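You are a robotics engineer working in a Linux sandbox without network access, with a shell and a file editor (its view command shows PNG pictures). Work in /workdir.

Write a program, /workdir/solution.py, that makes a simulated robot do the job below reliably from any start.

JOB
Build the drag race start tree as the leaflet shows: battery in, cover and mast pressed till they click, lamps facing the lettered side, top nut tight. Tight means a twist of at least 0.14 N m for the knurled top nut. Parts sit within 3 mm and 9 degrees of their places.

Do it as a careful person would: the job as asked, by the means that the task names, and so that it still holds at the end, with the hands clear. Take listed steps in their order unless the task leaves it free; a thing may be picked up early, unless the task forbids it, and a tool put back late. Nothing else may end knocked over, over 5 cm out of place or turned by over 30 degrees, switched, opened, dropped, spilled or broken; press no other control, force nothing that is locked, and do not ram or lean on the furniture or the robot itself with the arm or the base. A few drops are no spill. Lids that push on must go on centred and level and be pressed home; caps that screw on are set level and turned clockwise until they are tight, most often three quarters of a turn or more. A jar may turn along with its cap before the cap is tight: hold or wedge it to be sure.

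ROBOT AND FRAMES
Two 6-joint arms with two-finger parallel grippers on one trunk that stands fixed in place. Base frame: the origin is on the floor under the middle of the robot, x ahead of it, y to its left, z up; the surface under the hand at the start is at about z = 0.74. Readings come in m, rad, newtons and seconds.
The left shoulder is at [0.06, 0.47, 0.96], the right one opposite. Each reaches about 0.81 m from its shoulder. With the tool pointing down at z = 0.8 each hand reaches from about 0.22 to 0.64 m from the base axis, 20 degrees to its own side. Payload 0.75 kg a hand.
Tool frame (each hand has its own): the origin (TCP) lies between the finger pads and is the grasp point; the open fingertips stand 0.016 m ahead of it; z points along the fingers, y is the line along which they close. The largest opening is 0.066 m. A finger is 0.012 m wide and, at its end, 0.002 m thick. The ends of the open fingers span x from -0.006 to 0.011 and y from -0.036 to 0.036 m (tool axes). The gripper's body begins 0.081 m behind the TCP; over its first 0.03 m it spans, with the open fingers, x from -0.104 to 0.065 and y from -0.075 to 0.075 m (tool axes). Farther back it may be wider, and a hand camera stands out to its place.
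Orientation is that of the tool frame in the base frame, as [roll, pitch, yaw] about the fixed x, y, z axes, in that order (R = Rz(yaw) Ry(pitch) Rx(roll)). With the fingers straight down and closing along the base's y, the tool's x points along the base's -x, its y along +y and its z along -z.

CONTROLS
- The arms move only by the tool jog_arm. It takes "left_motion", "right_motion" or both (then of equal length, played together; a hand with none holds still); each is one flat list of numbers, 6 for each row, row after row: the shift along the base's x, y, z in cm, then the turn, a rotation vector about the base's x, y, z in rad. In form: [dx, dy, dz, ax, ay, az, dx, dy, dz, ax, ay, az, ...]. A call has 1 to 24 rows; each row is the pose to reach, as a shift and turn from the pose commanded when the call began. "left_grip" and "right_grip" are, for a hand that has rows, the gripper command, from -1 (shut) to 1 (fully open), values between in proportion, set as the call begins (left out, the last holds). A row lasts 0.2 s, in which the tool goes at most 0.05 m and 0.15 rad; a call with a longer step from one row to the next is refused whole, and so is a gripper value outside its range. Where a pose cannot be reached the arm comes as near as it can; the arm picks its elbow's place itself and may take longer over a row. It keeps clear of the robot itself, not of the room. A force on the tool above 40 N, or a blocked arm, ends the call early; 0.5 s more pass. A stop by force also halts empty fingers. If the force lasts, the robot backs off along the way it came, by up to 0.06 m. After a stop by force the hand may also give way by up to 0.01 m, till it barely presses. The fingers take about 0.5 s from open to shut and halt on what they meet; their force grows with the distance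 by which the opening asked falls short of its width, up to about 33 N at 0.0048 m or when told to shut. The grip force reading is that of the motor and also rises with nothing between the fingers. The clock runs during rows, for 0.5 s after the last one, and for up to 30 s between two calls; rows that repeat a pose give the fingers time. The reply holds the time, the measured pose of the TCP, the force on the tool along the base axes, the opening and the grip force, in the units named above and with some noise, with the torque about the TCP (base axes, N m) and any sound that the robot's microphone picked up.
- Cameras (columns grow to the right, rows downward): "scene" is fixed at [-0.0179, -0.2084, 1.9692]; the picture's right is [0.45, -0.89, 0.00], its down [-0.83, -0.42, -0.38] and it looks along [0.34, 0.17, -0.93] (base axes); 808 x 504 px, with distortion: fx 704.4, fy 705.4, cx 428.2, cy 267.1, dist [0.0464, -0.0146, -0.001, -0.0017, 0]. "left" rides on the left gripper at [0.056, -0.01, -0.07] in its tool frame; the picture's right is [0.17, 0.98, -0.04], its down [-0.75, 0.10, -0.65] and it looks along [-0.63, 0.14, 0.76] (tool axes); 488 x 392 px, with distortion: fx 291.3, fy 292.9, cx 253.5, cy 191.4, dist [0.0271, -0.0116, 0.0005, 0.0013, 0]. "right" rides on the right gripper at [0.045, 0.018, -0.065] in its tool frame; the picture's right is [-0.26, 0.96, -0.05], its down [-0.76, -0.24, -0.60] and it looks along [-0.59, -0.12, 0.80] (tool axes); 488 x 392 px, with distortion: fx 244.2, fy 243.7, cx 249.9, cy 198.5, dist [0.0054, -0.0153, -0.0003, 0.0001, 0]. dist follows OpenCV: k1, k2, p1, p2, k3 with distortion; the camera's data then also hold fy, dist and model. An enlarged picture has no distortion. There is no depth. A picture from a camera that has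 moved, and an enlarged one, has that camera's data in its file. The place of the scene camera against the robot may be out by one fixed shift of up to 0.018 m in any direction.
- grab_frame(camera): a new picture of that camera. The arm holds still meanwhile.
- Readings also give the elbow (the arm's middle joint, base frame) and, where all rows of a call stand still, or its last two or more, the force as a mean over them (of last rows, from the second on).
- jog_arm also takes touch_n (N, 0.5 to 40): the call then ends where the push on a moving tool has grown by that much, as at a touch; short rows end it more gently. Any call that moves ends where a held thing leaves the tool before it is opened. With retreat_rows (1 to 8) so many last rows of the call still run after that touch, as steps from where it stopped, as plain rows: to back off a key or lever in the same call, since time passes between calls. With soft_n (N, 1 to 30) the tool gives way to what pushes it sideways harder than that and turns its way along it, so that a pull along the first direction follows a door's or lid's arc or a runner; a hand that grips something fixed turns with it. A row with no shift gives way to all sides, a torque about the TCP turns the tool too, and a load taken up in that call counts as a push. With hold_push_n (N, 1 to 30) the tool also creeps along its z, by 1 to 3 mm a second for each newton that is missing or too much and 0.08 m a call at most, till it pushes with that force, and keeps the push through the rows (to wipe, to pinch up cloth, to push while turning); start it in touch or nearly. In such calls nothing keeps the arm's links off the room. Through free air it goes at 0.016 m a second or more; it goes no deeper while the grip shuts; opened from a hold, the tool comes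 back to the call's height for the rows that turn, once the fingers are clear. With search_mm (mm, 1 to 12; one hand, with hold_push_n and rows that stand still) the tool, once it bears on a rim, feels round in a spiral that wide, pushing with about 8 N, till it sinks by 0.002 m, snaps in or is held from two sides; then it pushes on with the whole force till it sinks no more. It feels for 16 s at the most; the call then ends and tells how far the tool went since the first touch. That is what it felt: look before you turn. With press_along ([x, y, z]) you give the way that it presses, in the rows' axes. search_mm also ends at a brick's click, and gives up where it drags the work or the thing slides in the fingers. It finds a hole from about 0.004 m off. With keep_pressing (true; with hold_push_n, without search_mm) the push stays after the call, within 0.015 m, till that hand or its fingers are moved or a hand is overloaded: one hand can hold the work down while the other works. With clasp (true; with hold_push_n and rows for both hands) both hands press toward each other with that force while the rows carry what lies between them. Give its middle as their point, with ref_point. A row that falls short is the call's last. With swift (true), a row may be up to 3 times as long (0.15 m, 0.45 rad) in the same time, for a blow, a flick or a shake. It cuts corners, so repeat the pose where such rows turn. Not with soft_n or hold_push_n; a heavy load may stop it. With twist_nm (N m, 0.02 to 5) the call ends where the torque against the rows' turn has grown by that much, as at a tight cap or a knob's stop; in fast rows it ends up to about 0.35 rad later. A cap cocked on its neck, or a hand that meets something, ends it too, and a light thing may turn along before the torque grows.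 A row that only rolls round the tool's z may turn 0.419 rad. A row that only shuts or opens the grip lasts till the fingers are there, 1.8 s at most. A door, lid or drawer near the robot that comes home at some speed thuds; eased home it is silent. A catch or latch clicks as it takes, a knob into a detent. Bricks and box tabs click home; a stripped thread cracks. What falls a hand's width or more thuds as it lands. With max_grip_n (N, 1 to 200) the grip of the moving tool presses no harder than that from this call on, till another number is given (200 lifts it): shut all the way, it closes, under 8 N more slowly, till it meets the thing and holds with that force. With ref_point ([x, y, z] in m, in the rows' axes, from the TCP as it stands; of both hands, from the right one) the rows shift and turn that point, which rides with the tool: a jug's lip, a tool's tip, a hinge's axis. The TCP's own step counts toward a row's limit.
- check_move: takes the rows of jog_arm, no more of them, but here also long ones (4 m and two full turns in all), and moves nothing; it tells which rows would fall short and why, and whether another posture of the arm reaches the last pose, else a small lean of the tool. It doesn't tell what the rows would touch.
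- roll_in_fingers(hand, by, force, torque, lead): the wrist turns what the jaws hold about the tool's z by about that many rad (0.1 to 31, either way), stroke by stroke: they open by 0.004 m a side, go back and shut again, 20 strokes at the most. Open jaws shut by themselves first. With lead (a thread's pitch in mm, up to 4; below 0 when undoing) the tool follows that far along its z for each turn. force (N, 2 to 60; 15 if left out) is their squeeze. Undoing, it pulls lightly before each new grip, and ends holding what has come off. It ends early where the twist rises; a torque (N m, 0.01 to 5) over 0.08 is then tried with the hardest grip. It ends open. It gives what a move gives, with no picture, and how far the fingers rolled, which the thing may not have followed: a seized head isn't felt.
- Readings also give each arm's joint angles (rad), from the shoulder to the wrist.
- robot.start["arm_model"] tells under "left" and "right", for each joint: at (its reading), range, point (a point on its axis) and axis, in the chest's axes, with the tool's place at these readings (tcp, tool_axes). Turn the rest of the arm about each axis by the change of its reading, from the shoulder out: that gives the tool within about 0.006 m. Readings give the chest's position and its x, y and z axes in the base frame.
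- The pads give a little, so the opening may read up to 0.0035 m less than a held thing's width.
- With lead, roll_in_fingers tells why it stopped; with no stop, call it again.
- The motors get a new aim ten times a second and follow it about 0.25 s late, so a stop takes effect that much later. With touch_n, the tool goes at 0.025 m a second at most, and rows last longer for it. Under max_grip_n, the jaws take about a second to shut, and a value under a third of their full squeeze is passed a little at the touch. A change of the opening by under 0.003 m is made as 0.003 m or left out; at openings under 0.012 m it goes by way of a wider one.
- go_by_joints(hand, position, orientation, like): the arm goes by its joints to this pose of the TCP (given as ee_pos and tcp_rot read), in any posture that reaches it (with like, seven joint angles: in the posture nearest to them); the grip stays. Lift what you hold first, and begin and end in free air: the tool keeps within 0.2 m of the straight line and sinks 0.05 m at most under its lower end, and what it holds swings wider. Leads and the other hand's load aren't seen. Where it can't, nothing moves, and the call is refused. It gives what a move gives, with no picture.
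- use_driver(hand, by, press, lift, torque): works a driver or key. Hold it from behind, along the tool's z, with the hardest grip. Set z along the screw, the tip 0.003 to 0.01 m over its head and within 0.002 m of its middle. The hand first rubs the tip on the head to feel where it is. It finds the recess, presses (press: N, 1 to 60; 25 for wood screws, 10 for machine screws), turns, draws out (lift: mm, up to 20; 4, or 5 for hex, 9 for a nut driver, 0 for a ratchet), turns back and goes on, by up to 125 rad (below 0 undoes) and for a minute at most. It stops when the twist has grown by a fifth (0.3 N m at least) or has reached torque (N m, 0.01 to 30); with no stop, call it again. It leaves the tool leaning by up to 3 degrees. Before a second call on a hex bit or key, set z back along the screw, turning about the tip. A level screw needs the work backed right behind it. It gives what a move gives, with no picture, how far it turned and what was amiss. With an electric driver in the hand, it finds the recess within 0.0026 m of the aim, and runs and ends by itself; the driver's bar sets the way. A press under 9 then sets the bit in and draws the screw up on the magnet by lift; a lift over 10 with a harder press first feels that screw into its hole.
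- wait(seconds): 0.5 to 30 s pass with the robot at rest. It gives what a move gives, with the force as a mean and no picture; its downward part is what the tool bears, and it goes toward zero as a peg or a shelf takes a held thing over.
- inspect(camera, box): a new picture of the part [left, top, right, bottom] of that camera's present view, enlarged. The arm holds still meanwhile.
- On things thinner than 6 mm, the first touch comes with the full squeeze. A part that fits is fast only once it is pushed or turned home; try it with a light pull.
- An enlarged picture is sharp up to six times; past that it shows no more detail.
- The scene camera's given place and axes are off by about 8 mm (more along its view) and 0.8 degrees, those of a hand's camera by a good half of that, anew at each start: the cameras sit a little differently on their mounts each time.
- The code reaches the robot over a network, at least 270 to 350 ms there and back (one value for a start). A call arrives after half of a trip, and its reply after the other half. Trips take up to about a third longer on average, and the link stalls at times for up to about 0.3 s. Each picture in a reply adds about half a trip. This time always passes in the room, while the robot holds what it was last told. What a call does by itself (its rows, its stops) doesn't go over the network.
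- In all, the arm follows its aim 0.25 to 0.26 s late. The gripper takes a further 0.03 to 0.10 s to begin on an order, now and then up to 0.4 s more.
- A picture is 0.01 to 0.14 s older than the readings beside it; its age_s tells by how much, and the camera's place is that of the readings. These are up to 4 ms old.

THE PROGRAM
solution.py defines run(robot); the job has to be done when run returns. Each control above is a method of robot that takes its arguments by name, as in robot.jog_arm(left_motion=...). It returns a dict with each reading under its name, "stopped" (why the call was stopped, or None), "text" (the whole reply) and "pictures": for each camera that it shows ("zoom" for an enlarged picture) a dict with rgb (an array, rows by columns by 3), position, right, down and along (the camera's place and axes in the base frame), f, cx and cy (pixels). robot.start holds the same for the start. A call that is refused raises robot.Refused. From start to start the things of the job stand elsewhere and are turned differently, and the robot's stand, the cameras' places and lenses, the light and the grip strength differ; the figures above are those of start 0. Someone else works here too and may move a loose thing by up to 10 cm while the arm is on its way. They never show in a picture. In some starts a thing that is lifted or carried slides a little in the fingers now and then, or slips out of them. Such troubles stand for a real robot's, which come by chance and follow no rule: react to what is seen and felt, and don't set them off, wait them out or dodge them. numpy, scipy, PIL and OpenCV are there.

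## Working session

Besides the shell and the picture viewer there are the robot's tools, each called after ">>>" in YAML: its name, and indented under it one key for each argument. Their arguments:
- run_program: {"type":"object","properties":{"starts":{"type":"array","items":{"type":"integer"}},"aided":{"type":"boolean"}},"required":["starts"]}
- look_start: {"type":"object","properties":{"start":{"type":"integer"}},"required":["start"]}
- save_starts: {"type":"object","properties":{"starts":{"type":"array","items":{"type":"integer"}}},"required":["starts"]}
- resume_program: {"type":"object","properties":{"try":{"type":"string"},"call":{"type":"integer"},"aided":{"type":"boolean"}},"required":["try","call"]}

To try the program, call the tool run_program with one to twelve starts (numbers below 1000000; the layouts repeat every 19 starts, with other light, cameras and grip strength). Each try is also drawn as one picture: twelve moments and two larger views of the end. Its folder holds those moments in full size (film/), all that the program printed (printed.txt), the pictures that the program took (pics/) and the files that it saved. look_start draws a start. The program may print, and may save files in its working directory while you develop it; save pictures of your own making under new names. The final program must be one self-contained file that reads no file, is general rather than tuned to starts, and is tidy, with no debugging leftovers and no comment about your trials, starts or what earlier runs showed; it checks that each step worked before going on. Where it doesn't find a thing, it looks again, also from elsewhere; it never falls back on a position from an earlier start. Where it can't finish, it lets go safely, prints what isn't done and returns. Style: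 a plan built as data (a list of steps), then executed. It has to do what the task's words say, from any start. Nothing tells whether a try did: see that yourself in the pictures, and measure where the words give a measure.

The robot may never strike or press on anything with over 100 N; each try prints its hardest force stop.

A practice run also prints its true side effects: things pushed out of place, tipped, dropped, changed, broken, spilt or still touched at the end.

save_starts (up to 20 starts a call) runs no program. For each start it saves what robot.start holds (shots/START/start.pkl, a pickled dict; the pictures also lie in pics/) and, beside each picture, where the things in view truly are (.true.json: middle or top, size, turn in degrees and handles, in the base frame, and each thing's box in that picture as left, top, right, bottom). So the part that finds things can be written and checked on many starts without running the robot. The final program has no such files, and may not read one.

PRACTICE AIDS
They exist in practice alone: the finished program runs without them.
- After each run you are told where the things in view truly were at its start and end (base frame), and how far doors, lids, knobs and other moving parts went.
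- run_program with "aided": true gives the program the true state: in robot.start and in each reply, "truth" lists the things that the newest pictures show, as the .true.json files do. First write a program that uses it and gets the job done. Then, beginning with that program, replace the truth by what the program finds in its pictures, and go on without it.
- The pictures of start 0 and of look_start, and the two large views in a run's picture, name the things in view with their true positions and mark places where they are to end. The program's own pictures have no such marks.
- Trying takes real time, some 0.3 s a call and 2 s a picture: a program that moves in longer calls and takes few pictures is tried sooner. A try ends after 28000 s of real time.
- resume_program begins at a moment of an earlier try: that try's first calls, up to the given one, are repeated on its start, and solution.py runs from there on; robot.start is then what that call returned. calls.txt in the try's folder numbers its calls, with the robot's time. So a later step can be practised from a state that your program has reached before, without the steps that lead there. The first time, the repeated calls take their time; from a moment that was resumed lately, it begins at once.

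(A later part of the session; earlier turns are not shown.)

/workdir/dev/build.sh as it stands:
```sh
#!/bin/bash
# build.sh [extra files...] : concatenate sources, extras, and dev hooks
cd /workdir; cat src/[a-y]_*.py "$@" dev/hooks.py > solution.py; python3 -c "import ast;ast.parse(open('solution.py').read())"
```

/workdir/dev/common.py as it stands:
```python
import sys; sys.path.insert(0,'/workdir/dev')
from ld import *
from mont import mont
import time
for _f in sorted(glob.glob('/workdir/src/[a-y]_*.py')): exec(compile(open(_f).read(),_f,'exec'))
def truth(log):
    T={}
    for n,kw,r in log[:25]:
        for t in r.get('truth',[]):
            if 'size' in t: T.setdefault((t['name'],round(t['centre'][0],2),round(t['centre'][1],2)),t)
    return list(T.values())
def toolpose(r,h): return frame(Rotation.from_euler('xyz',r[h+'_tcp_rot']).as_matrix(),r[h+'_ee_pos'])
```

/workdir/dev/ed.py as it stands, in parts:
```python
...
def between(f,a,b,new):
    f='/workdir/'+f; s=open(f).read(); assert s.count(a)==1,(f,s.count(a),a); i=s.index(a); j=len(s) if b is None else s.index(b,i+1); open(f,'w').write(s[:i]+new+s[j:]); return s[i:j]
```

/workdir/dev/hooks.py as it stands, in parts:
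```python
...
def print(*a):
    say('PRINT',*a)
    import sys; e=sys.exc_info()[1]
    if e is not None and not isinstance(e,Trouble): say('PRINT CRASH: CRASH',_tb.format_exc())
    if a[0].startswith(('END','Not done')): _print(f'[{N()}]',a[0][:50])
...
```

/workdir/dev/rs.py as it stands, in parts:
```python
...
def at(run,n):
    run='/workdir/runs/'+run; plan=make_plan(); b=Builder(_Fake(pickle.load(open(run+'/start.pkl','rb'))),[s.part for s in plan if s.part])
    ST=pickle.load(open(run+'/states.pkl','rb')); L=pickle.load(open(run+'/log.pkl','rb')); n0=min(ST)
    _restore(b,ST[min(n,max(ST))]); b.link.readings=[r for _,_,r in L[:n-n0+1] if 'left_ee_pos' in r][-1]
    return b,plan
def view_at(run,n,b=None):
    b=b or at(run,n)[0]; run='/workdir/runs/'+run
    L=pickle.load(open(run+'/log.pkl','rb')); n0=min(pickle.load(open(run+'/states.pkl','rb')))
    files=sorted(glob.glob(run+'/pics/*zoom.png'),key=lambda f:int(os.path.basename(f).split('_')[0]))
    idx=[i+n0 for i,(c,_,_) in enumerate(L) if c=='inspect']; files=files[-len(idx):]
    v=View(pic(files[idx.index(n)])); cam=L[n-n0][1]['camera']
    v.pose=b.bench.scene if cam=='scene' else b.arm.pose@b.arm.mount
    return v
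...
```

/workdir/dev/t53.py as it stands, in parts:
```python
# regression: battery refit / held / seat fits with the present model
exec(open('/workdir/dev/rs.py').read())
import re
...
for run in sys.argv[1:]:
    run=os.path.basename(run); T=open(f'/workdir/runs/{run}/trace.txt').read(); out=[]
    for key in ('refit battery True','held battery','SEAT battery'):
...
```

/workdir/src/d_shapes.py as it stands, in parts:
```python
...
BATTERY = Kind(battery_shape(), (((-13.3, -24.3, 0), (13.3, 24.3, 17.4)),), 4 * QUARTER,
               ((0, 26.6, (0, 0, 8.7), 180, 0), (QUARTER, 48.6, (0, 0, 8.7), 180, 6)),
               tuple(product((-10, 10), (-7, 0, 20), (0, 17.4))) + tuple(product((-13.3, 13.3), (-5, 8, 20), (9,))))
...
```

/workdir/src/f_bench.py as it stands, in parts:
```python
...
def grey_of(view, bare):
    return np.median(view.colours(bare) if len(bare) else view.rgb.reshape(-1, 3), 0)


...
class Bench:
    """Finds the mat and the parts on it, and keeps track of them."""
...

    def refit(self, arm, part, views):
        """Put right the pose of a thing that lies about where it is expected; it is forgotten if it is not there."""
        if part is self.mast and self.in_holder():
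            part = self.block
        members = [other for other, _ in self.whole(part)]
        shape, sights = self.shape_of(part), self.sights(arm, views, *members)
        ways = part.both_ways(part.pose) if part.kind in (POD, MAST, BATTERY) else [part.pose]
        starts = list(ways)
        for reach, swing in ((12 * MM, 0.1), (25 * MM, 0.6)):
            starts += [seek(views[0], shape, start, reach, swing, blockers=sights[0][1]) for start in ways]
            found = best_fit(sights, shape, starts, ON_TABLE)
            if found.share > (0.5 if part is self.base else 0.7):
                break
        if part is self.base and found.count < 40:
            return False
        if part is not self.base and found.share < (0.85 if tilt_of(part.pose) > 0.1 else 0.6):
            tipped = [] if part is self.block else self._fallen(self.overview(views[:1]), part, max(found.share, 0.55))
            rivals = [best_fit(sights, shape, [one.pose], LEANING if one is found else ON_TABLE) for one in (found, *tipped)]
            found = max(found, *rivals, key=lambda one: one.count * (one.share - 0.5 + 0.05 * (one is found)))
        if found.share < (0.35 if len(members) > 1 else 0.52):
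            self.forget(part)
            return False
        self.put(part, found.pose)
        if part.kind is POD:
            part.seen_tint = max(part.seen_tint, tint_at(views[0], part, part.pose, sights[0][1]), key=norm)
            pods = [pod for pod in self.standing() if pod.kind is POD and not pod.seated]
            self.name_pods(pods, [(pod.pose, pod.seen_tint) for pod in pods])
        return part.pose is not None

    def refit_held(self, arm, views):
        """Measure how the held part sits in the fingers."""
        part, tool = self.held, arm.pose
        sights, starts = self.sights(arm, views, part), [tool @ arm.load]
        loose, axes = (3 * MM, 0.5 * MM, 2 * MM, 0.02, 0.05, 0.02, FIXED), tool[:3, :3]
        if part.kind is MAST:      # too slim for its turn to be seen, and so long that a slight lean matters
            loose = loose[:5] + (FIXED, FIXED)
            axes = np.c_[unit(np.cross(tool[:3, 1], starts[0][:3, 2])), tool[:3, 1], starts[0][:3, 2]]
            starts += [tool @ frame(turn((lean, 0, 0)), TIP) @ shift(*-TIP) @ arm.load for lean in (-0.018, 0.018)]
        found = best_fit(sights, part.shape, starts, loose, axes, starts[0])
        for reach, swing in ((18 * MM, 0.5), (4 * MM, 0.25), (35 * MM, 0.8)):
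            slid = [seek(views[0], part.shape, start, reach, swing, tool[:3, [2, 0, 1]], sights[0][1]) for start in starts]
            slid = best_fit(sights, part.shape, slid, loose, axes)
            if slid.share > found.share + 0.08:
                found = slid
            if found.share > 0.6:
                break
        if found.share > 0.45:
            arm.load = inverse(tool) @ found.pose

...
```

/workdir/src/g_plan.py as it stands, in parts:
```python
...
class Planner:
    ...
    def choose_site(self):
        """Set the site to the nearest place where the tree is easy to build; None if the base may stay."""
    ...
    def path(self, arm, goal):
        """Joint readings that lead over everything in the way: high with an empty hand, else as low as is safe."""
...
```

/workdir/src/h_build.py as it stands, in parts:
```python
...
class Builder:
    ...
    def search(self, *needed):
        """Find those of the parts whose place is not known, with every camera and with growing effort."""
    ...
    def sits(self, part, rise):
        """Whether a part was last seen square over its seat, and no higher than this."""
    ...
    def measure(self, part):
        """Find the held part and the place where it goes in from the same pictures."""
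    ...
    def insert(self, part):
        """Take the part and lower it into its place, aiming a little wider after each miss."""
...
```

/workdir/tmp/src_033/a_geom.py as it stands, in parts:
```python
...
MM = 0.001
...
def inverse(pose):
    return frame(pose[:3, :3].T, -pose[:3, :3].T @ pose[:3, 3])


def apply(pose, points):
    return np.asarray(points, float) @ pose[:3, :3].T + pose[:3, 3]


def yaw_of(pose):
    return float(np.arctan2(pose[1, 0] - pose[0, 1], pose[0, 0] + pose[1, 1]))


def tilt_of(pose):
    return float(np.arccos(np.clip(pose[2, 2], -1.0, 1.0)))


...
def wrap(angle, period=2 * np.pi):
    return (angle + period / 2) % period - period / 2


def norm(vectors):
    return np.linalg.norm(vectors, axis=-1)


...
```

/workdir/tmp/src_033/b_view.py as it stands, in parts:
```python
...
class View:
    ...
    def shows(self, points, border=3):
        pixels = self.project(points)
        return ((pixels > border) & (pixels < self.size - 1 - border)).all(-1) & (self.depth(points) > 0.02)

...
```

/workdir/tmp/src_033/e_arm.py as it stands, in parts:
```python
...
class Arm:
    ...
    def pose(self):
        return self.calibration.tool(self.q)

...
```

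```bash
cd /workdir && python3 - <<'EOF'
import sys; sys.path.insert(0,'dev')
from ed import *
between('src/h_build.py','        off = part.place - apply(seat, part.middle)\n','    def measure(','''        off = apply(inverse(seat), part.place) - part.middle
        swing = wrap(yaw_of(part.pose) - yaw_of(seat), part.kind.period)
        behind, play = (0.4 * MM, 2 * MM) if part.kind is BATTERY else (0, 3 * MM)
        return norm(off[:2] - (0, behind)) < play and off[2] < rise and np.hypot(tilt_of(part.pose), swing) < 0.09

''')
EOF
cat > dev/t54.py <<'EOF'
# compare the two rival rules on all logged refits that went to _fallen
exec(open('/workdir/dev/rs.py').read())
import re,textwrap
s=open('/workdir/src/f_bench.py').read(); s=textwrap.dedent(s[s.index('    def refit(self'):s.index('    def refit_held')])
s=s.replace('found = max(found, *rivals,','LOG(found,rivals); found = max(found, *rivals,'); exec(s); Bench.refit=refit
def LOG(f,R):
    o=max(f,*R,key=lambda x:x.share+.05*(x is f)); n=max(f,*R,key=lambda x:x.count*(x.share-.5+.05*(x is f)))
    d=lambda x:'%.2f/%d%s'%(x.share,x.count,x.pose[2,:3].round(1))
    print(TAG,'same' if o is n else 'DIFF old '+d(o)+' new',d(n),flush=True)
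jobs=[(os.path.basename(r),m) for r in sorted(glob.glob('/workdir/runs/03[123]_*')+glob.glob('/workdir/runs/029_*')) for m in re.findall(r'\[(\d+)\] +refit ([a-z ]+) (?:True|False) (?:-?\d\.\d+/\d+ ){5}',open(r+'/trace.txt').read())]
seen={}
for run,(n,name) in jobs[int(sys.argv[1])::2]:
    seen[run,name]=seen.get((run,name),0)+1
    if seen[run,name]>2: continue
    n=int(n); TAG='%s:%d %s'%(run[:3]+run[-4:],n,name)
    try:
        b,_=at(run,n-1); B=b.bench; p=b.move.part; b.arm.calibration=at(run,n)[0].arm.calibration; v=view_at(run,n,b); v.cache['grey']=grey_of(v,B.bare[v.shows(B.bare)])
        B.refit(b.arm,p,[v])
    except Exception as e: print(TAG,'err',e)
EOF
export OMP_NUM_THREADS=1; (timeout 560 python3 dev/t54.py 0 > tmp/f0.txt 2>&1 & timeout 560 python3 dev/t54.py 1 > tmp/f1.txt 2>&1; wait); cat tmp/f0.txt tmp/f1.txt | grep -c same;  cat tmp/f0.txt tmp/f1.txt | grep -v same
```

```text
29
031t208:305 mast DIFF old 0.81/256[ 0.1  1.  -0. ] new 0.75/267[ 0.1  1.  -0.1]
```

```bash
cd /workdir && dev/build.sh && cp -r src tmp/src_037; OMP_NUM_THREADS=1 timeout 500 python3 - <<'EOF'
exec(open('/workdir/dev/rs.py').read())
import re
for s in (255,268):
    run='033_start%d'%s; T=open(f'/workdir/runs/{run}/trace.txt').read(); n=int(re.search(r'\[(\d+)\] ===== bring',T).group(1))
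    b,_=at(run,n); b.planner.site=None; t=time.time(); b.planner.choose_site(); print(s,(b.planner.site-b.bench.base.pose)[:2,3]*1000,re.search(r'DRAG (.*)',T).group(1),'%.0fs'%(time.time()-t))
    n=int(re.search(r'\[(\d+)\] ===== press the cover',T).group(1)); b,_=at(run,n); print(b.sits(b.bench.parts[2],0.0022),b.sits(b.bench.parts[3],0.0022))
EOF
```

```text
255 [-135.  -90.] [-135.05  -90.02    0.  ] 29s
True False
268 [-165.  -60.] [-164.97  -59.8     0.  ] 30s
True False
```

>>> run_program:
  starts: [266,260,261,262,263,264,265,267,270,271,272,273]

```text
start 266: the program ran to its end; ended at 2287 s after 874 calls; force stops 0; side effects: none; picture: runs/037_start266/film.png
truly, at the start (base frame, m): start tree base middle [0.399, -0.147, 0.759], turned -115.0 degrees; block battery middle [0.599, -0.163, 0.749], turned 127.0 degrees; red lamp pod middle [0.473, 0.19, 0.751], turned 99.0 degrees; green lamp pod middle [0.505, 0.067, 0.751], turned 78.0 degrees; amber lamp pod middle [0.302, 0.135, 0.751], turned -14.0 degrees; amber lamp pod middle [0.342, -0.023, 0.751], turned 98.0 degrees; amber lamp pod middle [0.535, 0.135, 0.751], turned 122.0 degrees; white lamp pod middle [0.431, 0.287, 0.751], turned 139.0 degrees; battery cover middle [0.415, 0.036, 0.752], turned 84.0 degrees; square mast middle [0.528, -0.111, 0.825], turned -78.0 degrees; knurled top nut middle [0.529, -0.028, 0.75], turned -66.0 degrees; boxed car middle [0.578, -0.345, 0.753], turned -32.0 degrees; start tree leaflet middle [0.682, 0.096, 0.871], turned -78.0 degrees; flat teal box left front ear middle [0.476, -0.452, 0.74], turned to -0.0 degrees (shut 90.0, open 0.0); flat teal box left side middle [0.567, -0.432, 0.74], turned to 0.0 degrees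 (shut 90.0, open 0.0); flat teal box left back ear middle [0.655, -0.413, 0.74], turned to 0.0 degrees (shut 90.0, open 0.0)
truly, at the end (base frame, m): start tree base middle [0.399, -0.147, 0.759], turned -115.0 degrees; red lamp pod middle [0.408, -0.119, 0.789], turned -115.0 degrees; green lamp pod middle [0.409, -0.119, 0.81], turned -115.0 degrees; amber lamp pod middle [0.408, -0.119, 0.831], turned -115.0 degrees; amber lamp pod middle [0.408, -0.119, 0.873], turned -114.0 degrees; amber lamp pod middle [0.408, -0.119, 0.852], turned -115.0 degrees; white lamp pod middle [0.408, -0.119, 0.894], turned -115.0 degrees; battery cover middle [0.382, -0.184, 0.77], turned -115.0 degrees; knurled top nut middle [0.411, -0.12, 0.916], turned -48.0 degrees
truly, parts that move: flat teal box left front ear turns from 90 (shut) to 0 (open) degrees: -0 at the start, -0 to -0 on the way, -0 at the end; flat teal box left side turns from 90 (shut) to 0 (open) degrees: 0 at the start, 0 to 0 on the way, 0 at the end; flat teal box left back ear turns from 90 (shut) to 0 (open) degrees: 0 at the start, 0 to 0 on the way, 0 at the end; flat teal box inner wall turns from 90 (shut) to 0 (open) degrees: 0 at the start, 0 to 0 on the way, 0 at the end; flat teal box wall top turns from 90 (shut) to 0 (open) degrees: -0 at the start, -0 to -0 on the way, -0 at the end; flat teal box front wall turns from 90 (shut) to 0 (open) degrees: -0 at the start, -0 to -0 on the way, -0 at the end; flat teal box right side turns from 90 (shut) to 0 (open) degrees: 0 at the start, 0 to 0 on the way, 0 at the end; flat teal box left lid wing turns from 90 (shut) to 0 (open) degrees: 0 at the start, 0 to 0 on the way, 0 at the end
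[874] END real 2994 s cpu 275 s

start 260: the program ran to its end; ended at 1814 s after 719 calls; force stops 0; side effects: none; picture: runs/037_start260/film.png
truly, at the start (base frame, m): start tree base middle [0.449, -0.065, 0.751], turned -114.0 degrees; block battery middle [0.364, -0.012, 0.742], turned -33.0 degrees; red lamp pod middle [0.275, -0.242, 0.743], turned -173.0 degrees; green lamp pod middle [0.482, 0.127, 0.743], turned 153.0 degrees; amber lamp pod middle [0.269, -0.122, 0.743], turned 75.0 degrees; amber lamp pod middle [0.431, -0.342, 0.743], turned 61.0 degrees; amber lamp pod middle [0.354, -0.244, 0.743], turned 91.0 degrees; white lamp pod middle [0.27, 0.024, 0.743], turned 107.0 degrees; battery cover middle [0.474, -0.205, 0.744], turned -103.0 degrees; square mast middle [0.43, -0.257, 0.813], turned -94.0 degrees; knurled top nut middle [0.395, 0.061, 0.743], turned -140.0 degrees; boxed car middle [0.409, -0.469, 0.745], turned 22.0 degrees; start tree leaflet middle [0.634, -0.099, 0.865], turned -94.0 degrees; flat teal box left side middle [0.381, -0.576, 0.733], turned to 0.0 degrees (shut 90.0, open 0.0); flat teal box left back ear middle [0.471, -0.582, 0.733], turned to 0.0 degrees (shut 90.0, open 0.0); flat teal box left front ear middle [0.288, -0.57, 0.733], turned to -0.0 degrees (shut 90.0, open 0.0)
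truly, at the end (base frame, m): start tree base middle [0.384, -0.123, 0.751], turned -114.0 degrees; block battery middle [0.369, -0.156, 0.759], turned -114.0 degrees; red lamp pod middle [0.393, -0.096, 0.779], turned -114.0 degrees; green lamp pod middle [0.393, -0.096, 0.798], turned -114.0 degrees; amber lamp pod middle [0.393, -0.096, 0.818], turned -114.0 degrees; amber lamp pod middle [0.393, -0.096, 0.858], turned -114.0 degrees; amber lamp pod middle [0.393, -0.096, 0.838], turned -114.0 degrees; white lamp pod middle [0.393, -0.096, 0.877], turned -114.0 degrees; battery cover middle [0.369, -0.157, 0.761], turned 65.0 degrees; square mast middle [0.396, -0.097, 0.825], turned -24.0 degrees; knurled top nut middle [0.396, -0.097, 0.898], turned 9.0 degrees; flat teal box right front ear middle [0.276, -0.766, 0.733], turned to -0.0 degrees (shut 90.0, open 0.0); flat teal box inner wall middle [0.235, -0.665, 0.733], turned to 0.0 degrees (shut 90.0, open 0.0); flat teal box wall top middle [0.259, -0.667, 0.733], turned to -0.0 degrees (shut 90.0, open 0.0); flat teal box front wall middle [0.284, -0.668, 0.733], turned to -0.0 degrees (shut 90.0, open 0.0); flat teal box right side middle [0.369, -0.772, 0.733], turned to 0.0 degrees (shut 90.0, open 0.0)
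truly, parts that move: flat teal box left side turns from 90 (shut) to 0 (open) degrees: 0 at the start, 0 to 0 on the way, 0 at the end; flat teal box left back ear turns from 90 (shut) to 0 (open) degrees: 0 at the start, 0 to 0 on the way, 0 at the end; flat teal box left front ear turns from 90 (shut) to 0 (open) degrees: -0 at the start, -0 to -0 on the way, -0 at the end; flat teal box front wall turns from 90 (shut) to 0 (open) degrees: -0 at the start, -0 to -0 on the way, -0 at the end; flat teal box wall top turns from 90 (shut) to 0 (open) degrees: -0 at the start, -0 to -0 on the way, -0 at the end; flat teal box right side turns from 90 (shut) to 0 (open) degrees: 0 at the start, 0 to 0 on the way, 0 at the end; flat teal box right front ear turns from 90 (shut) to 0 (open) degrees: -0 at the start, -0 to -0 on the way, -0 at the end; flat teal box inner wall turns from 90 (shut) to 0 (open) degrees: 0 at the start, 0 to 0 on the way, 0 at the end
[719] END real 2644 s cpu 249 s

start 261: the program ran to its end; ended at 2113 s after 788 calls; force stops 0; side effects: none; picture: runs/037_start261/film.png
truly, at the start (base frame, m): start tree base middle [0.454, -0.115, 0.757], turned -97.0 degrees; block battery middle [0.318, -0.12, 0.747], turned 86.0 degrees; red lamp pod middle [0.443, 0.083, 0.749], turned 54.0 degrees; green lamp pod middle [0.467, 0.191, 0.749], turned -70.0 degrees; amber lamp pod middle [0.349, 0.11, 0.749], turned 47.0 degrees; amber lamp pod middle [0.549, 0.127, 0.749], turned -108.0 degrees; amber lamp pod middle [0.472, 0.024, 0.749], turned -39.0 degrees; white lamp pod middle [0.446, -0.286, 0.749], turned -148.0 degrees; battery cover middle [0.368, -0.018, 0.749], turned -135.0 degrees; square mast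 middle [0.442, -0.223, 0.82], turned -102.0 degrees; knurled top nut middle [0.326, -0.271, 0.748], turned 25.0 degrees; boxed car middle [0.295, -0.407, 0.779], turned -84.0 degrees; start tree leaflet middle [0.664, -0.061, 0.87], turned -102.0 degrees; flat teal box left side middle [0.344, -0.531, 0.738], turned to 0.0 degrees (shut 90.0, open 0.0); flat teal box left front ear middle [0.253, -0.512, 0.738], turned to -0.0 degrees (shut 90.0, open 0.0); flat teal box left back ear middle [0.432, -0.551, 0.738], turned to 0.0 degrees (shut 90.0, open 0.0)
truly, at the end (base frame, m): start tree base middle [0.365, -0.095, 0.757], turned -97.0 degrees; red lamp pod middle [0.364, -0.066, 0.785], turned -99.0 degrees; green lamp pod middle [0.364, -0.066, 0.805], turned -97.0 degrees; amber lamp pod middle [0.364, -0.066, 0.866], turned -98.0 degrees; amber lamp pod middle [0.364, -0.066, 0.826], turned -98.0 degrees; amber lamp pod middle [0.364, -0.066, 0.846], turned -98.0 degrees; white lamp pod middle [0.364, -0.066, 0.886], turned -98.0 degrees; battery cover middle [0.36, -0.133, 0.767], turned -97.0 degrees; knurled top nut middle [0.368, -0.066, 0.907], turned -118.0 degrees; flat teal box right front ear middle [0.212, -0.703, 0.738], turned to -0.0 degrees (shut 90.0, open 0.0); boxed car middle [0.27, -0.82, 0.75], turned -12.0 degrees; flat teal box inner wall middle [0.186, -0.597, 0.738], turned to 0.0 degrees (shut 90.0, open 0.0); flat teal box right side middle [0.302, -0.723, 0.738], turned to 0.0 degrees (shut 90.0, open 0.0); flat teal box wall top middle [0.21, -0.603, 0.738], turned to -0.0 degrees (shut 90.0, open 0.0); flat teal box front wall middle [0.234, -0.608, 0.738], turned to -0.0 degrees (shut 90.0, open 0.0); flat teal box middle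 [0.323, -0.627, 0.738], turned -102.0 degrees
truly, parts that move: flat teal box left side turns from 90 (shut) to 0 (open) degrees: 0 at the start, 0 to 0 on the way, 0 at the end; flat teal box left front ear turns from 90 (shut) to 0 (open) degrees: -0 at the start, -0 to -0 on the way, -0 at the end; flat teal box left back ear turns from 90 (shut) to 0 (open) degrees: 0 at the start, 0 to 0 on the way, 0 at the end; flat teal box back wall turns from 90 (shut) to 0 (open) degrees: -0 at the start, -0 to -0 on the way, -0 at the end; flat teal box right side turns from 90 (shut) to 0 (open) degrees: 0 at the start, 0 to 0 on the way, 0 at the end; flat teal box front wall turns from 90 (shut) to 0 (open) degrees: -0 at the start, -0 to -0 on the way, -0 at the end; flat teal box right front ear turns from 90 (shut) to 0 (open) degrees: -0 at the start, -0 to -0 on the way, -0 at the end; flat teal box inner wall turns from 90 (shut) to 0 (open) degrees: 0 at the start, 0 to 0 on the way, 0 at the end
[788] END real 2829 s cpu 300 s

start 262: the program ran to its end; ended at 1923 s after 757 calls; force stops 0; side effects: none; picture: runs/037_start262/film.png
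truly, at the start (base frame, m): start tree base middle [0.538, -0.022, 0.763], turned -101.0 degrees; block battery middle [0.437, -0.103, 0.753], turned -156.0 degrees; red lamp pod middle [0.32, 0.033, 0.755], turned -92.0 degrees; green lamp pod middle [0.428, 0.163, 0.755], turned -170.0 degrees; amber lamp pod middle [0.507, 0.239, 0.755], turned -86.0 degrees; amber lamp pod middle [0.403, 0.075, 0.755], turned -159.0 degrees; amber lamp pod middle [0.459, -0.163, 0.755], turned 177.0 degrees; white lamp pod middle [0.398, 0.242, 0.755], turned -75.0 degrees; battery cover middle [0.485, -0.252, 0.756], turned -146.0 degrees; square mast middle [0.547, -0.153, 0.827], turned -80.0 degrees; knurled top nut middle [0.388, -0.243, 0.755], turned 0.0 degrees; boxed car middle [0.601, -0.362, 0.757], turned 24.0 degrees; flat teal box left front ear middle [0.483, -0.492, 0.745], turned to -0.0 degrees (shut 90.0, open 0.0); start tree leaflet middle [0.707, 0.048, 0.876], turned -80.0 degrees; flat teal box left side middle [0.574, -0.475, 0.745], turned to 0.0 degrees (shut 90.0, open 0.0)
truly, at the end (base frame, m): start tree base middle [0.395, -0.08, 0.763], turned -100.0 degrees; block battery middle [0.387, -0.118, 0.772], turned -99.0 degrees; red lamp pod middle [0.397, -0.051, 0.792], turned -100.0 degrees; green lamp pod middle [0.397, -0.051, 0.812], turned -100.0 degrees; amber lamp pod middle [0.397, -0.051, 0.832], turned -99.0 degrees; amber lamp pod middle [0.397, -0.051, 0.853], turned -99.0 degrees; amber lamp pod middle [0.397, -0.051, 0.873], turned -98.0 degrees; white lamp pod middle [0.397, -0.051, 0.893], turned -98.0 degrees; battery cover middle [0.388, -0.118, 0.774], turned -101.0 degrees; knurled top nut middle [0.4, -0.051, 0.914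], turned -155.0 degrees
truly, parts that move: flat teal box left front ear turns from 90 (shut) to 0 (open) degrees: -0 at the start, -0 to -0 on the way, -0 at the end; flat teal box left side turns from 90 (shut) to 0 (open) degrees: 0 at the start, 0 to 0 on the way, 0 at the end; flat teal box inner wall turns from 90 (shut) to 0 (open) degrees: 0 at the start, 0 to 0 on the way, 0 at the end; flat teal box wall top turns from 90 (shut) to 0 (open) degrees: -0 at the start, -0 to -0 on the way, -0 at the end; flat teal box front wall turns from 90 (shut) to 0 (open) degrees: -0 at the start, -0 to -0 on the way, -0 at the end; flat teal box right front ear turns from 90 (shut) to 0 (open) degrees: -0 at the start, -0 to -0 on the way, -0 at the end; flat teal box left back ear turns from 90 (shut) to 0 (open) degrees: 0 at the start, 0 to 0 on the way, 0 at the end; flat teal box left lid wing turns from 90 (shut) to 0 (open) degrees: 0 at the start, 0 to 0 on the way, 0 at the end
[757] END real 2465 s cpu 217 s

start 263: the program ran to its end; ended at 1723 s after 688 calls; force stops 0; side effects: none; picture: runs/037_start263/film.png
truly, at the start (base frame, m): start tree base middle [0.415, -0.2, 0.757], turned -6.0 degrees; block battery middle [0.322, -0.063, 0.747], turned 79.0 degrees; red lamp pod middle [0.27, -0.259, 0.749], turned 132.0 degrees; green lamp pod middle [0.309, 0.142, 0.749], turned -126.0 degrees; amber lamp pod middle [0.291, 0.043, 0.749], turned 128.0 degrees; amber lamp pod middle [0.431, -0.368, 0.749], turned 109.0 degrees; amber lamp pod middle [0.383, -0.059, 0.749], turned -88.0 degrees; white lamp pod middle [0.444, -0.064, 0.749], turned -37.0 degrees; battery cover middle [0.387, 0.039, 0.75], turned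 110.0 degrees; square mast middle [0.425, -0.28, 0.82], turned -97.0 degrees; knurled top nut middle [0.355, -0.263, 0.748], turned 46.0 degrees; boxed car middle [0.353, -0.538, 0.78], turned -115.0 degrees; start tree leaflet middle [0.631, -0.133, 0.87], turned -99.0 degrees; flat teal box left side middle [0.356, -0.596, 0.739], turned to 0.0 degrees (shut 90.0, open 0.0); flat teal box left back ear middle [0.446, -0.607, 0.739], turned to 0.0 degrees (shut 90.0, open 0.0); flat teal box left front ear middle [0.264, -0.585, 0.739], turned to -0.0 degrees (shut 90.0, open 0.0)
truly, at the end (base frame, m): start tree base middle [0.408, -0.206, 0.757], turned -9.0 degrees; block battery middle [0.446, -0.212, 0.766], turned -9.0 degrees; red lamp pod middle [0.379, -0.205, 0.785], turned -9.0 degrees; green lamp pod middle [0.379, -0.205, 0.805], turned -9.0 degrees; amber lamp pod middle [0.379, -0.205, 0.825], turned -9.0 degrees; amber lamp pod middle [0.379, -0.205, 0.866], turned -9.0 degrees; amber lamp pod middle [0.379, -0.205, 0.846], turned -8.0 degrees; white lamp pod middle [0.379, -0.205, 0.886], turned -9.0 degrees; battery cover middle [0.446, -0.211, 0.767], turned -9.0 degrees; knurled top nut middle [0.379, -0.201, 0.907], turned 16.0 degrees; flat teal box right front ear middle [0.24, -0.779, 0.739], turned to -0.0 degrees (shut 90.0, open 0.0); flat teal box inner wall middle [0.205, -0.676, 0.739], turned to 0.0 degrees (shut 90.0, open 0.0); flat teal box wall top middle [0.229, -0.679, 0.739], turned to -0.0 degrees (shut 90.0, open 0.0); flat teal box front wall middle [0.254, -0.682, 0.739], turned to -0.0 degrees (shut 90.0, open 0.0); boxed car middle [0.309, -0.891, 0.751], turned -7.0 degrees; flat teal box right side middle [0.332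, -0.791, 0.739], turned to 0.0 degrees (shut 90.0, open 0.0)
truly, parts that move: flat teal box left side turns from 90 (shut) to 0 (open) degrees: 0 at the start, 0 to 0 on the way, 0 at the end; flat teal box left back ear turns from 90 (shut) to 0 (open) degrees: 0 at the start, 0 to 0 on the way, 0 at the end; flat teal box left front ear turns from 90 (shut) to 0 (open) degrees: -0 at the start, -0 to -0 on the way, -0 at the end; flat teal box front wall turns from 90 (shut) to 0 (open) degrees: -0 at the start, -0 to -0 on the way, -0 at the end; flat teal box wall top turns from 90 (shut) to 0 (open) degrees: -0 at the start, -0 to -0 on the way, -0 at the end; flat teal box inner wall turns from 90 (shut) to 0 (open) degrees: 0 at the start, 0 to 0 on the way, 0 at the end; flat teal box right side turns from 90 (shut) to 0 (open) degrees: 0 at the start, 0 to 0 on the way, 0 at the end; flat teal box left lid wing turns from 90 (shut) to 0 (open) degrees: 0 at the start, 0 to 0 on the way, 0 at the end
[688] END real 2395 s cpu 241 s

start 264: the program ran to its end; ended at 1987 s after 776 calls; force stops 0; side effects: none; picture: runs/037_start264/film.png
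truly, at the start (base frame, m): start tree base middle [0.468, 0.02, 0.76], turned -116.0 degrees; block battery middle [0.384, 0.078, 0.749], turned -131.0 degrees; red lamp pod middle [0.353, 0.175, 0.751], turned -72.0 degrees; green lamp pod middle [0.284, -0.194, 0.751], turned -51.0 degrees; amber lamp pod middle [0.31, -0.032, 0.751], turned -100.0 degrees; amber lamp pod middle [0.401, -0.128, 0.751], turned -20.0 degrees; amber lamp pod middle [0.518, 0.169, 0.751], turned -100.0 degrees; white lamp pod middle [0.411, -0.077, 0.751], turned 166.0 degrees; battery cover middle [0.416, -0.292, 0.752], turned 134.0 degrees; square mast middle [0.423, -0.205, 0.828], turned -102.0 degrees; knurled top nut middle [0.323, -0.14, 0.75], turned -89.0 degrees; start tree leaflet middle [0.648, -0.08, 0.871], turned -102.0 degrees; boxed car middle [0.33, -0.442, 0.758], turned -25.0 degrees; flat teal box left front ear middle [0.235, -0.494, 0.74], turned to -0.0 degrees (shut 90.0, open 0.0)
truly, at the end (base frame, m): start tree base middle [0.315, -0.069, 0.76], turned -116.0 degrees; block battery middle [0.296, -0.106, 0.768], turned -115.0 degrees; red lamp pod middle [0.325, -0.039, 0.79], turned -116.0 degrees; green lamp pod middle [0.325, -0.039, 0.812], turned -118.0 degrees; amber lamp pod middle [0.325, -0.038, 0.834], turned -115.0 degrees; amber lamp pod middle [0.325, -0.038, 0.856], turned -115.0 degrees; amber lamp pod middle [0.325, -0.038, 0.878], turned -116.0 degrees; white lamp pod middle [0.325, -0.039, 0.9], turned -115.0 degrees; battery cover middle [0.297, -0.106, 0.771], turned 64.0 degrees; knurled top nut middle [0.328, -0.04, 0.922], turned -90.0 degrees; boxed car middle [0.206, -0.852, 0.752], turned -50.0 degrees; flat teal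 box middle [0.305, -0.61, 0.74], turned -102.0 degrees; flat teal box left front ear middle [0.235, -0.494, 0.74], turned to -0.0 degrees (shut 90.0, open 0.0); flat teal box back wall middle [0.394, -0.629, 0.74], turned to -0.0 degrees (shut 90.0, open 0.0)
truly, parts that move: flat teal box left front ear turns from 90 (shut) to 0 (open) degrees: -0 at the start, -0 to -0 on the way, -0 at the end; flat teal box back wall turns from 90 (shut) to 0 (open) degrees: -0 at the start, -0 to -0 on the way, -0 at the end; flat teal box left back ear turns from 90 (shut) to 0 (open) degrees: 0 at the start, 0 to 0 on the way, 0 at the end; flat teal box lid turns from 90 (shut) to 0 (open) degrees: -0 at the start, -0 to -0 on the way, -0 at the end; flat teal box left lid wing turns from 90 (shut) to 0 (open) degrees: 0 at the start, 0 to 0 on the way, 0 at the end; flat teal box left side turns from 90 (shut) to 0 (open) degrees: 0 at the start, 0 to 0 on the way, 0 at the end; flat teal box right side turns from 90 (shut) to 0 (open) degrees: 0 at the start, 0 to 0 on the way, 0 at the end; flat teal box right back ear turns from 90 (shut) to 0 (open) degrees: 0 at the start, 0 to 0 on the way, 0 at the end
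[776] END real 2662 s cpu 242 s

start 265: the program ran to its end; ended at 1710 s after 672 calls; force stops 0; side effects: none; picture: runs/037_start265/film.png
truly, at the start (base frame, m): start tree base middle [0.469, -0.006, 0.755], turned 2.0 degrees; block battery middle [0.393, 0.171, 0.745], turned -153.0 degrees; red lamp pod middle [0.386, -0.091, 0.747], turned 29.0 degrees; green lamp pod middle [0.455, 0.123, 0.747], turned -68.0 degrees; amber lamp pod middle [0.5, 0.276, 0.747], turned -107.0 degrees; amber lamp pod middle [0.328, -0.231, 0.746], turned 159.0 degrees; amber lamp pod middle [0.511, 0.078, 0.747], turned 63.0 degrees; white lamp pod middle [0.354, 0.252, 0.747], turned 132.0 degrees; battery cover middle [0.343, 0.076, 0.748], turned -155.0 degrees; square mast middle [0.485, -0.127, 0.818], turned -95.0 degrees; knurled top nut middle [0.341, 0.138, 0.746], turned 23.0 degrees; boxed car middle [0.403, -0.359, 0.749], turned -33.0 degrees; start tree leaflet middle [0.683, 0.018, 0.868], turned -94.0 degrees; flat teal box left front ear middle [0.334, -0.437, 0.737], turned to -0.0 degrees (shut 90.0, open 0.0); flat teal box left side middle [0.427, -0.445, 0.737], turned to 0.0 degrees (shut 90.0, open 0.0)
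truly, at the end (base frame, m): start tree base middle [0.361, -0.026, 0.755], turned 1.0 degrees; block battery middle [0.399, -0.025, 0.764], turned 0.0 degrees; red lamp pod middle [0.332, -0.029, 0.783], turned 1.0 degrees; green lamp pod middle [0.332, -0.03, 0.803], turned 1.0 degrees; amber lamp pod middle [0.332, -0.029, 0.824], turned 1.0 degrees; amber lamp pod middle [0.332, -0.03, 0.864], turned 1.0 degrees; amber lamp pod middle [0.332, -0.029, 0.844], turned 1.0 degrees; white lamp pod middle [0.332, -0.03, 0.884], turned 0.0 degrees; battery cover middle [0.399, -0.025, 0.765], turned -179.0 degrees; square mast middle [0.332, -0.026, 0.83], turned 1.0 degrees; knurled top nut middle [0.332, -0.026, 0.905], turned -10.0 degrees; flat teal box right front ear middle [0.316, -0.632, 0.737], turned to -0.0 degrees (shut 90.0, open 0.0); boxed car middle [0.389, -0.741, 0.749], turned -5.0 degrees; flat teal box inner wall middle [0.278, -0.53, 0.737], turned to 0.0 degrees (shut 90.0, open 0.0); flat teal box wall top middle [0.303, -0.533, 0.737], turned to -0.0 degrees (shut 90.0, open 0.0); flat teal box front wall middle [0.327, -0.535, 0.737], turned to -0.0 degrees (shut 90.0, open 0.0)
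truly, parts that move: flat teal box left front ear turns from 90 (shut) to 0 (open) degrees: -0 at the start, -0 to -0 on the way, -0 at the end; flat teal box left side turns from 90 (shut) to 0 (open) degrees: 0 at the start, 0 to 0 on the way, 0 at the end; flat teal box right side turns from 90 (shut) to 0 (open) degrees: 0 at the start, 0 to 0 on the way, 0 at the end; flat teal box back wall turns from 90 (shut) to 0 (open) degrees: -0 at the start, -0 to -0 on the way, -0 at the end; flat teal box right back ear turns from 90 (shut) to 0 (open) degrees: 0 at the start, 0 to 0 on the way, 0 at the end; flat teal box front wall turns from 90 (shut) to 0 (open) degrees: -0 at the start, -0 to -0 on the way, -0 at the end; flat teal box inner wall turns from 90 (shut) to 0 (open) degrees: 0 at the start, 0 to 0 on the way, 0 at the end; flat teal box wall top turns from 90 (shut) to 0 (open) degrees: -0 at the start, -0 to -0 on the way, -0 at the end
[672] END real 2337 s cpu 225 s

start 267: the program ran to its end; ended at 1423 s after 566 calls; force stops 0; side effects: none; picture: runs/037_start267/film.png
truly, at the start (base frame, m): start tree base middle [0.464, -0.212, 0.768], turned 68.0 degrees; block battery middle [0.264, -0.178, 0.758], turned 173.0 degrees; red lamp pod middle [0.488, -0.027, 0.759], turned -131.0 degrees; green lamp pod middle [0.364, -0.122, 0.759], turned 171.0 degrees; amber lamp pod middle [0.426, 0.048, 0.759], turned -131.0 degrees; amber lamp pod middle [0.307, 0.054, 0.759], turned -141.0 degrees; amber lamp pod middle [0.3, -0.055, 0.759], turned -66.0 degrees; white lamp pod middle [0.353, -0.307, 0.759], turned -1.0 degrees; battery cover middle [0.348, -0.202, 0.76], turned -29.0 degrees; square mast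 middle [0.429, -0.354, 0.833], turned -100.0 degrees; knurled top nut middle [0.364, -0.024, 0.759], turned 11.0 degrees; boxed car middle [0.328, -0.501, 0.762], turned -68.0 degrees; start tree leaflet middle [0.636, -0.24, 0.88], turned -99.0 degrees; flat teal box left back ear middle [0.435, -0.682, 0.749], turned to 0.0 degrees (shut 90.0, open 0.0); flat teal box left side middle [0.346, -0.666, 0.749], turned to 0.0 degrees (shut 90.0, open 0.0); flat teal box left lid wing middle [0.521, -0.706, 0.749], turned to 0.0 degrees (shut 90.0, open 0.0)
truly, at the end (base frame, m): start tree base middle [0.464, -0.212, 0.768], turned 68.0 degrees; block battery middle [0.478, -0.175, 0.777], turned 68.0 degrees; red lamp pod middle [0.456, -0.241, 0.797], turned 69.0 degrees; green lamp pod middle [0.456, -0.241, 0.818], turned 66.0 degrees; amber lamp pod middle [0.456, -0.241, 0.839], turned 68.0 degrees; amber lamp pod middle [0.456, -0.241, 0.86], turned 68.0 degrees; amber lamp pod middle [0.456, -0.24, 0.881], turned 68.0 degrees; white lamp pod middle [0.455, -0.24, 0.902], turned 68.0 degrees; battery cover middle [0.479, -0.175, 0.778], turned -112.0 degrees; knurled top nut middle [0.452, -0.239, 0.923], turned -31.0 degrees; flat teal box inner wall middle [0.191, -0.739, 0.749], turned to 0.0 degrees (shut 90.0, open 0.0); flat teal box wall top middle [0.216, -0.744, 0.749], turned to -0.0 degrees (shut 90.0, open 0.0); flat teal box front wall middle [0.24, -0.748, 0.749], turned to -0.0 degrees (shut 90.0, open 0.0); flat teal box right front ear middle [0.222, -0.844, 0.749], turned to -0.0 degrees (shut 90.0, open 0.0)
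truly, parts that move: flat teal box left back ear turns from 90 (shut) to 0 (open) degrees: 0 at the start, 0 to 0 on the way, 0 at the end; flat teal box left side turns from 90 (shut) to 0 (open) degrees: 0 at the start, 0 to 0 on the way, 0 at the end; flat teal box left lid wing turns from 90 (shut) to 0 (open) degrees: 0 at the start, 0 to 0 on the way, 0 at the end; flat teal box back wall turns from 90 (shut) to 0 (open) degrees: -0 at the start, -0 to -0 on the way, -0 at the end; flat teal box inner wall turns from 90 (shut) to 0 (open) degrees: 0 at the start, 0 to 0 on the way, 0 at the end; flat teal box wall top turns from 90 (shut) to 0 (open) degrees: -0 at the start, -0 to -0 on the way, -0 at the end; flat teal box front wall turns from 90 (shut) to 0 (open) degrees: -0 at the start, -0 to -0 on the way, -0 at the end; flat teal box left front ear turns from 90 (shut) to 0 (open) degrees: -0 at the start, -0 to -0 on the way, -0 at the end
[566] END real 1996 s cpu 195 s

start 270: the program ran to its end; ended at 1653 s after 649 calls; force stops 0; side effects: none; picture: runs/037_start270/film.png
truly, at the start (base frame, m): start tree base middle [0.488, 0.194, 0.768], turned -83.0 degrees; block battery middle [0.336, -0.008, 0.758], turned -177.0 degrees; red lamp pod middle [0.403, -0.021, 0.76], turned 137.0 degrees; green lamp pod middle [0.287, 0.25, 0.76], turned -120.0 degrees; amber lamp pod middle [0.431, 0.044, 0.76], turned 153.0 degrees; amber lamp pod middle [0.452, 0.308, 0.76], turned 59.0 degrees; amber lamp pod middle [0.346, 0.091, 0.76], turned -51.0 degrees; white lamp pod middle [0.522, 0.04, 0.76], turned 96.0 degrees; battery cover middle [0.389, -0.15, 0.761], turned 149.0 degrees; square mast middle [0.473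, -0.087, 0.836], turned -90.0 degrees; knurled top nut middle [0.486, -0.014, 0.759], turned -66.0 degrees; boxed car middle [0.462, -0.284, 0.767], turned 26.0 degrees; flat teal box left front ear middle [0.353, -0.41, 0.749], turned to -0.0 degrees (shut 90.0, open 0.0); flat teal box left side middle [0.446, -0.409, 0.749], turned to 0.0 degrees (shut 90.0, open 0.0); start tree leaflet middle [0.666, 0.084, 0.88], turned -90.0 degrees
truly, at the end (base frame, m): start tree base middle [0.488, 0.195, 0.768], turned -83.0 degrees; block battery middle [0.494, 0.153, 0.777], turned -84.0 degrees; red lamp pod middle [0.481, 0.225, 0.799], turned -82.0 degrees; green lamp pod middle [0.481, 0.225, 0.821], turned -82.0 degrees; amber lamp pod middle [0.481, 0.225, 0.886], turned -83.0 degrees; amber lamp pod middle [0.481, 0.225, 0.843], turned -83.0 degrees; amber lamp pod middle [0.481, 0.225, 0.864], turned -83.0 degrees; white lamp pod middle [0.481, 0.225, 0.908], turned -81.0 degrees; battery cover middle [0.493, 0.153, 0.779], turned 97.0 degrees; square mast middle [0.484, 0.225, 0.85], turned -82.0 degrees; knurled top nut middle [0.484, 0.225, 0.93], turned -40.0 degrees; flat teal box inner wall middle [0.307, -0.509, 0.749], turned to 0.0 degrees (shut 90.0, open 0.0)
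truly, parts that move: flat teal box left front ear turns from 90 (shut) to 0 (open) degrees: -0 at the start, -0 to -0 on the way, -0 at the end; flat teal box left side turns from 90 (shut) to 0 (open) degrees: 0 at the start, 0 to 0 on the way, 0 at the end; flat teal box right side turns from 90 (shut) to 0 (open) degrees: 0 at the start, 0 to 0 on the way, 0 at the end; flat teal box front wall turns from 90 (shut) to 0 (open) degrees: -0 at the start, -0 to -0 on the way, -0 at the end; flat teal box wall top turns from 90 (shut) to 0 (open) degrees: -0 at the start, -0 to -0 on the way, -0 at the end; flat teal box right back ear turns from 90 (shut) to 0 (open) degrees: 0 at the start, 0 to 0 on the way, 0 at the end; flat teal box inner wall turns from 90 (shut) to 0 (open) degrees: 0 at the start, 0 to 0 on the way, 0 at the end; flat teal box right front ear turns from 90 (shut) to 0 (open) degrees: -0 at the start, -0 to -0 on the way, -0 at the end
[649] END real 2443 s cpu 236 s

start 271: the program ran to its end; ended at 1811 s after 701 calls; force stops 0; side effects: none; picture: runs/037_start271/film.png
truly, at the start (base frame, m): start tree base middle [0.409, -0.145, 0.76], turned -7.0 degrees; block battery middle [0.414, 0.094, 0.749], turned -146.0 degrees; red lamp pod middle [0.344, 0.024, 0.751], turned 107.0 degrees; green lamp pod middle [0.498, 0.011, 0.751], turned 160.0 degrees; amber lamp pod middle [0.284, -0.165, 0.751], turned -122.0 degrees; amber lamp pod middle [0.422, 0.026, 0.751], turned -126.0 degrees; amber lamp pod middle [0.268, -0.352, 0.751], turned -96.0 degrees; white lamp pod middle [0.531, 0.101, 0.751], turned -147.0 degrees; battery cover middle [0.361, -0.244, 0.752], turned -62.0 degrees; square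 mast middle [0.475, -0.265, 0.825], turned -96.0 degrees; knurled top nut middle [0.533, -0.281, 0.75], turned 114.0 degrees; boxed car middle [0.372, -0.518, 0.752], turned 7.0 degrees; flat teal box left front ear middle [0.317, -0.572, 0.74], turned to -0.0 degrees (shut 90.0, open 0.0); flat teal box left side middle [0.41, -0.582, 0.74], turned to 0.0 degrees (shut 90.0, open 0.0); flat teal box left back ear middle [0.499, -0.592, 0.74], turned to 0.0 degrees (shut 90.0, open 0.0); flat teal box front wall middle [0.308, -0.669, 0.74], turned to -0.0 degrees (shut 90.0, open 0.0)
truly, at the end (base frame, m): start tree base middle [0.408, -0.145, 0.76], turned -7.0 degrees; block battery middle [0.449, -0.15, 0.768], turned -7.0 degrees; red lamp pod middle [0.378, -0.145, 0.789], turned -6.0 degrees; green lamp pod middle [0.378, -0.145, 0.81], turned -7.0 degrees; amber lamp pod middle [0.378, -0.145, 0.831], turned -7.0 degrees; amber lamp pod middle [0.378, -0.145, 0.873], turned -7.0 degrees; amber lamp pod middle [0.378, -0.145, 0.852], turned -7.0 degrees; white lamp pod middle [0.378, -0.145, 0.895], turned -7.0 degrees; battery cover middle [0.448, -0.15, 0.77], turned -7.0 degrees; knurled top nut middle [0.379, -0.141, 0.916], turned 59.0 degrees; flat teal box inner wall middle [0.259, -0.664, 0.74], turned to 0.0 degrees (shut 90.0, open 0.0); flat teal box right front ear middle [0.295, -0.767, 0.74], turned to -0.0 degrees (shut 90.0, open 0.0); flat teal box wall top middle [0.284, -0.667, 0.74], turned to -0.0 degrees (shut 90.0, open 0.0); flat teal box front wall middle [0.308, -0.669, 0.74], turned to -0.0 degrees (shut 90.0, open 0.0); boxed car middle [0.331, -0.868, 0.752], turned 41.0 degrees; flat teal box right side middle [0.388, -0.777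, 0.74], turned to 0.0 degrees (shut 90.0, open 0.0)
truly, parts that move: flat teal box left front ear turns from 90 (shut) to 0 (open) degrees: -0 at the start, -0 to -0 on the way, -0 at the end; flat teal box left side turns from 90 (shut) to 0 (open) degrees: 0 at the start, 0 to 0 on the way, 0 at the end; flat teal box left back ear turns from 90 (shut) to 0 (open) degrees: 0 at the start, 0 to 0 on the way, 0 at the end; flat teal box front wall turns from 90 (shut) to 0 (open) degrees: -0 at the start, -0 to -0 on the way, -0 at the end; flat teal box wall top turns from 90 (shut) to 0 (open) degrees: -0 at the start, -0 to -0 on the way, -0 at the end; flat teal box inner wall turns from 90 (shut) to 0 (open) degrees: 0 at the start, 0 to 0 on the way, 0 at the end; flat teal box right front ear turns from 90 (shut) to 0 (open) degrees: -0 at the start, -0 to -0 on the way, -0 at the end; flat teal box back wall turns from 90 (shut) to 0 (open) degrees: -0 at the start, -0 to -0 on the way, -0 at the end
[701] END real 2359 s cpu 232 s

start 272: the program ran to its end; ended at 1558 s after 634 calls; force stops 0; side effects: none; picture: runs/037_start272/film.png
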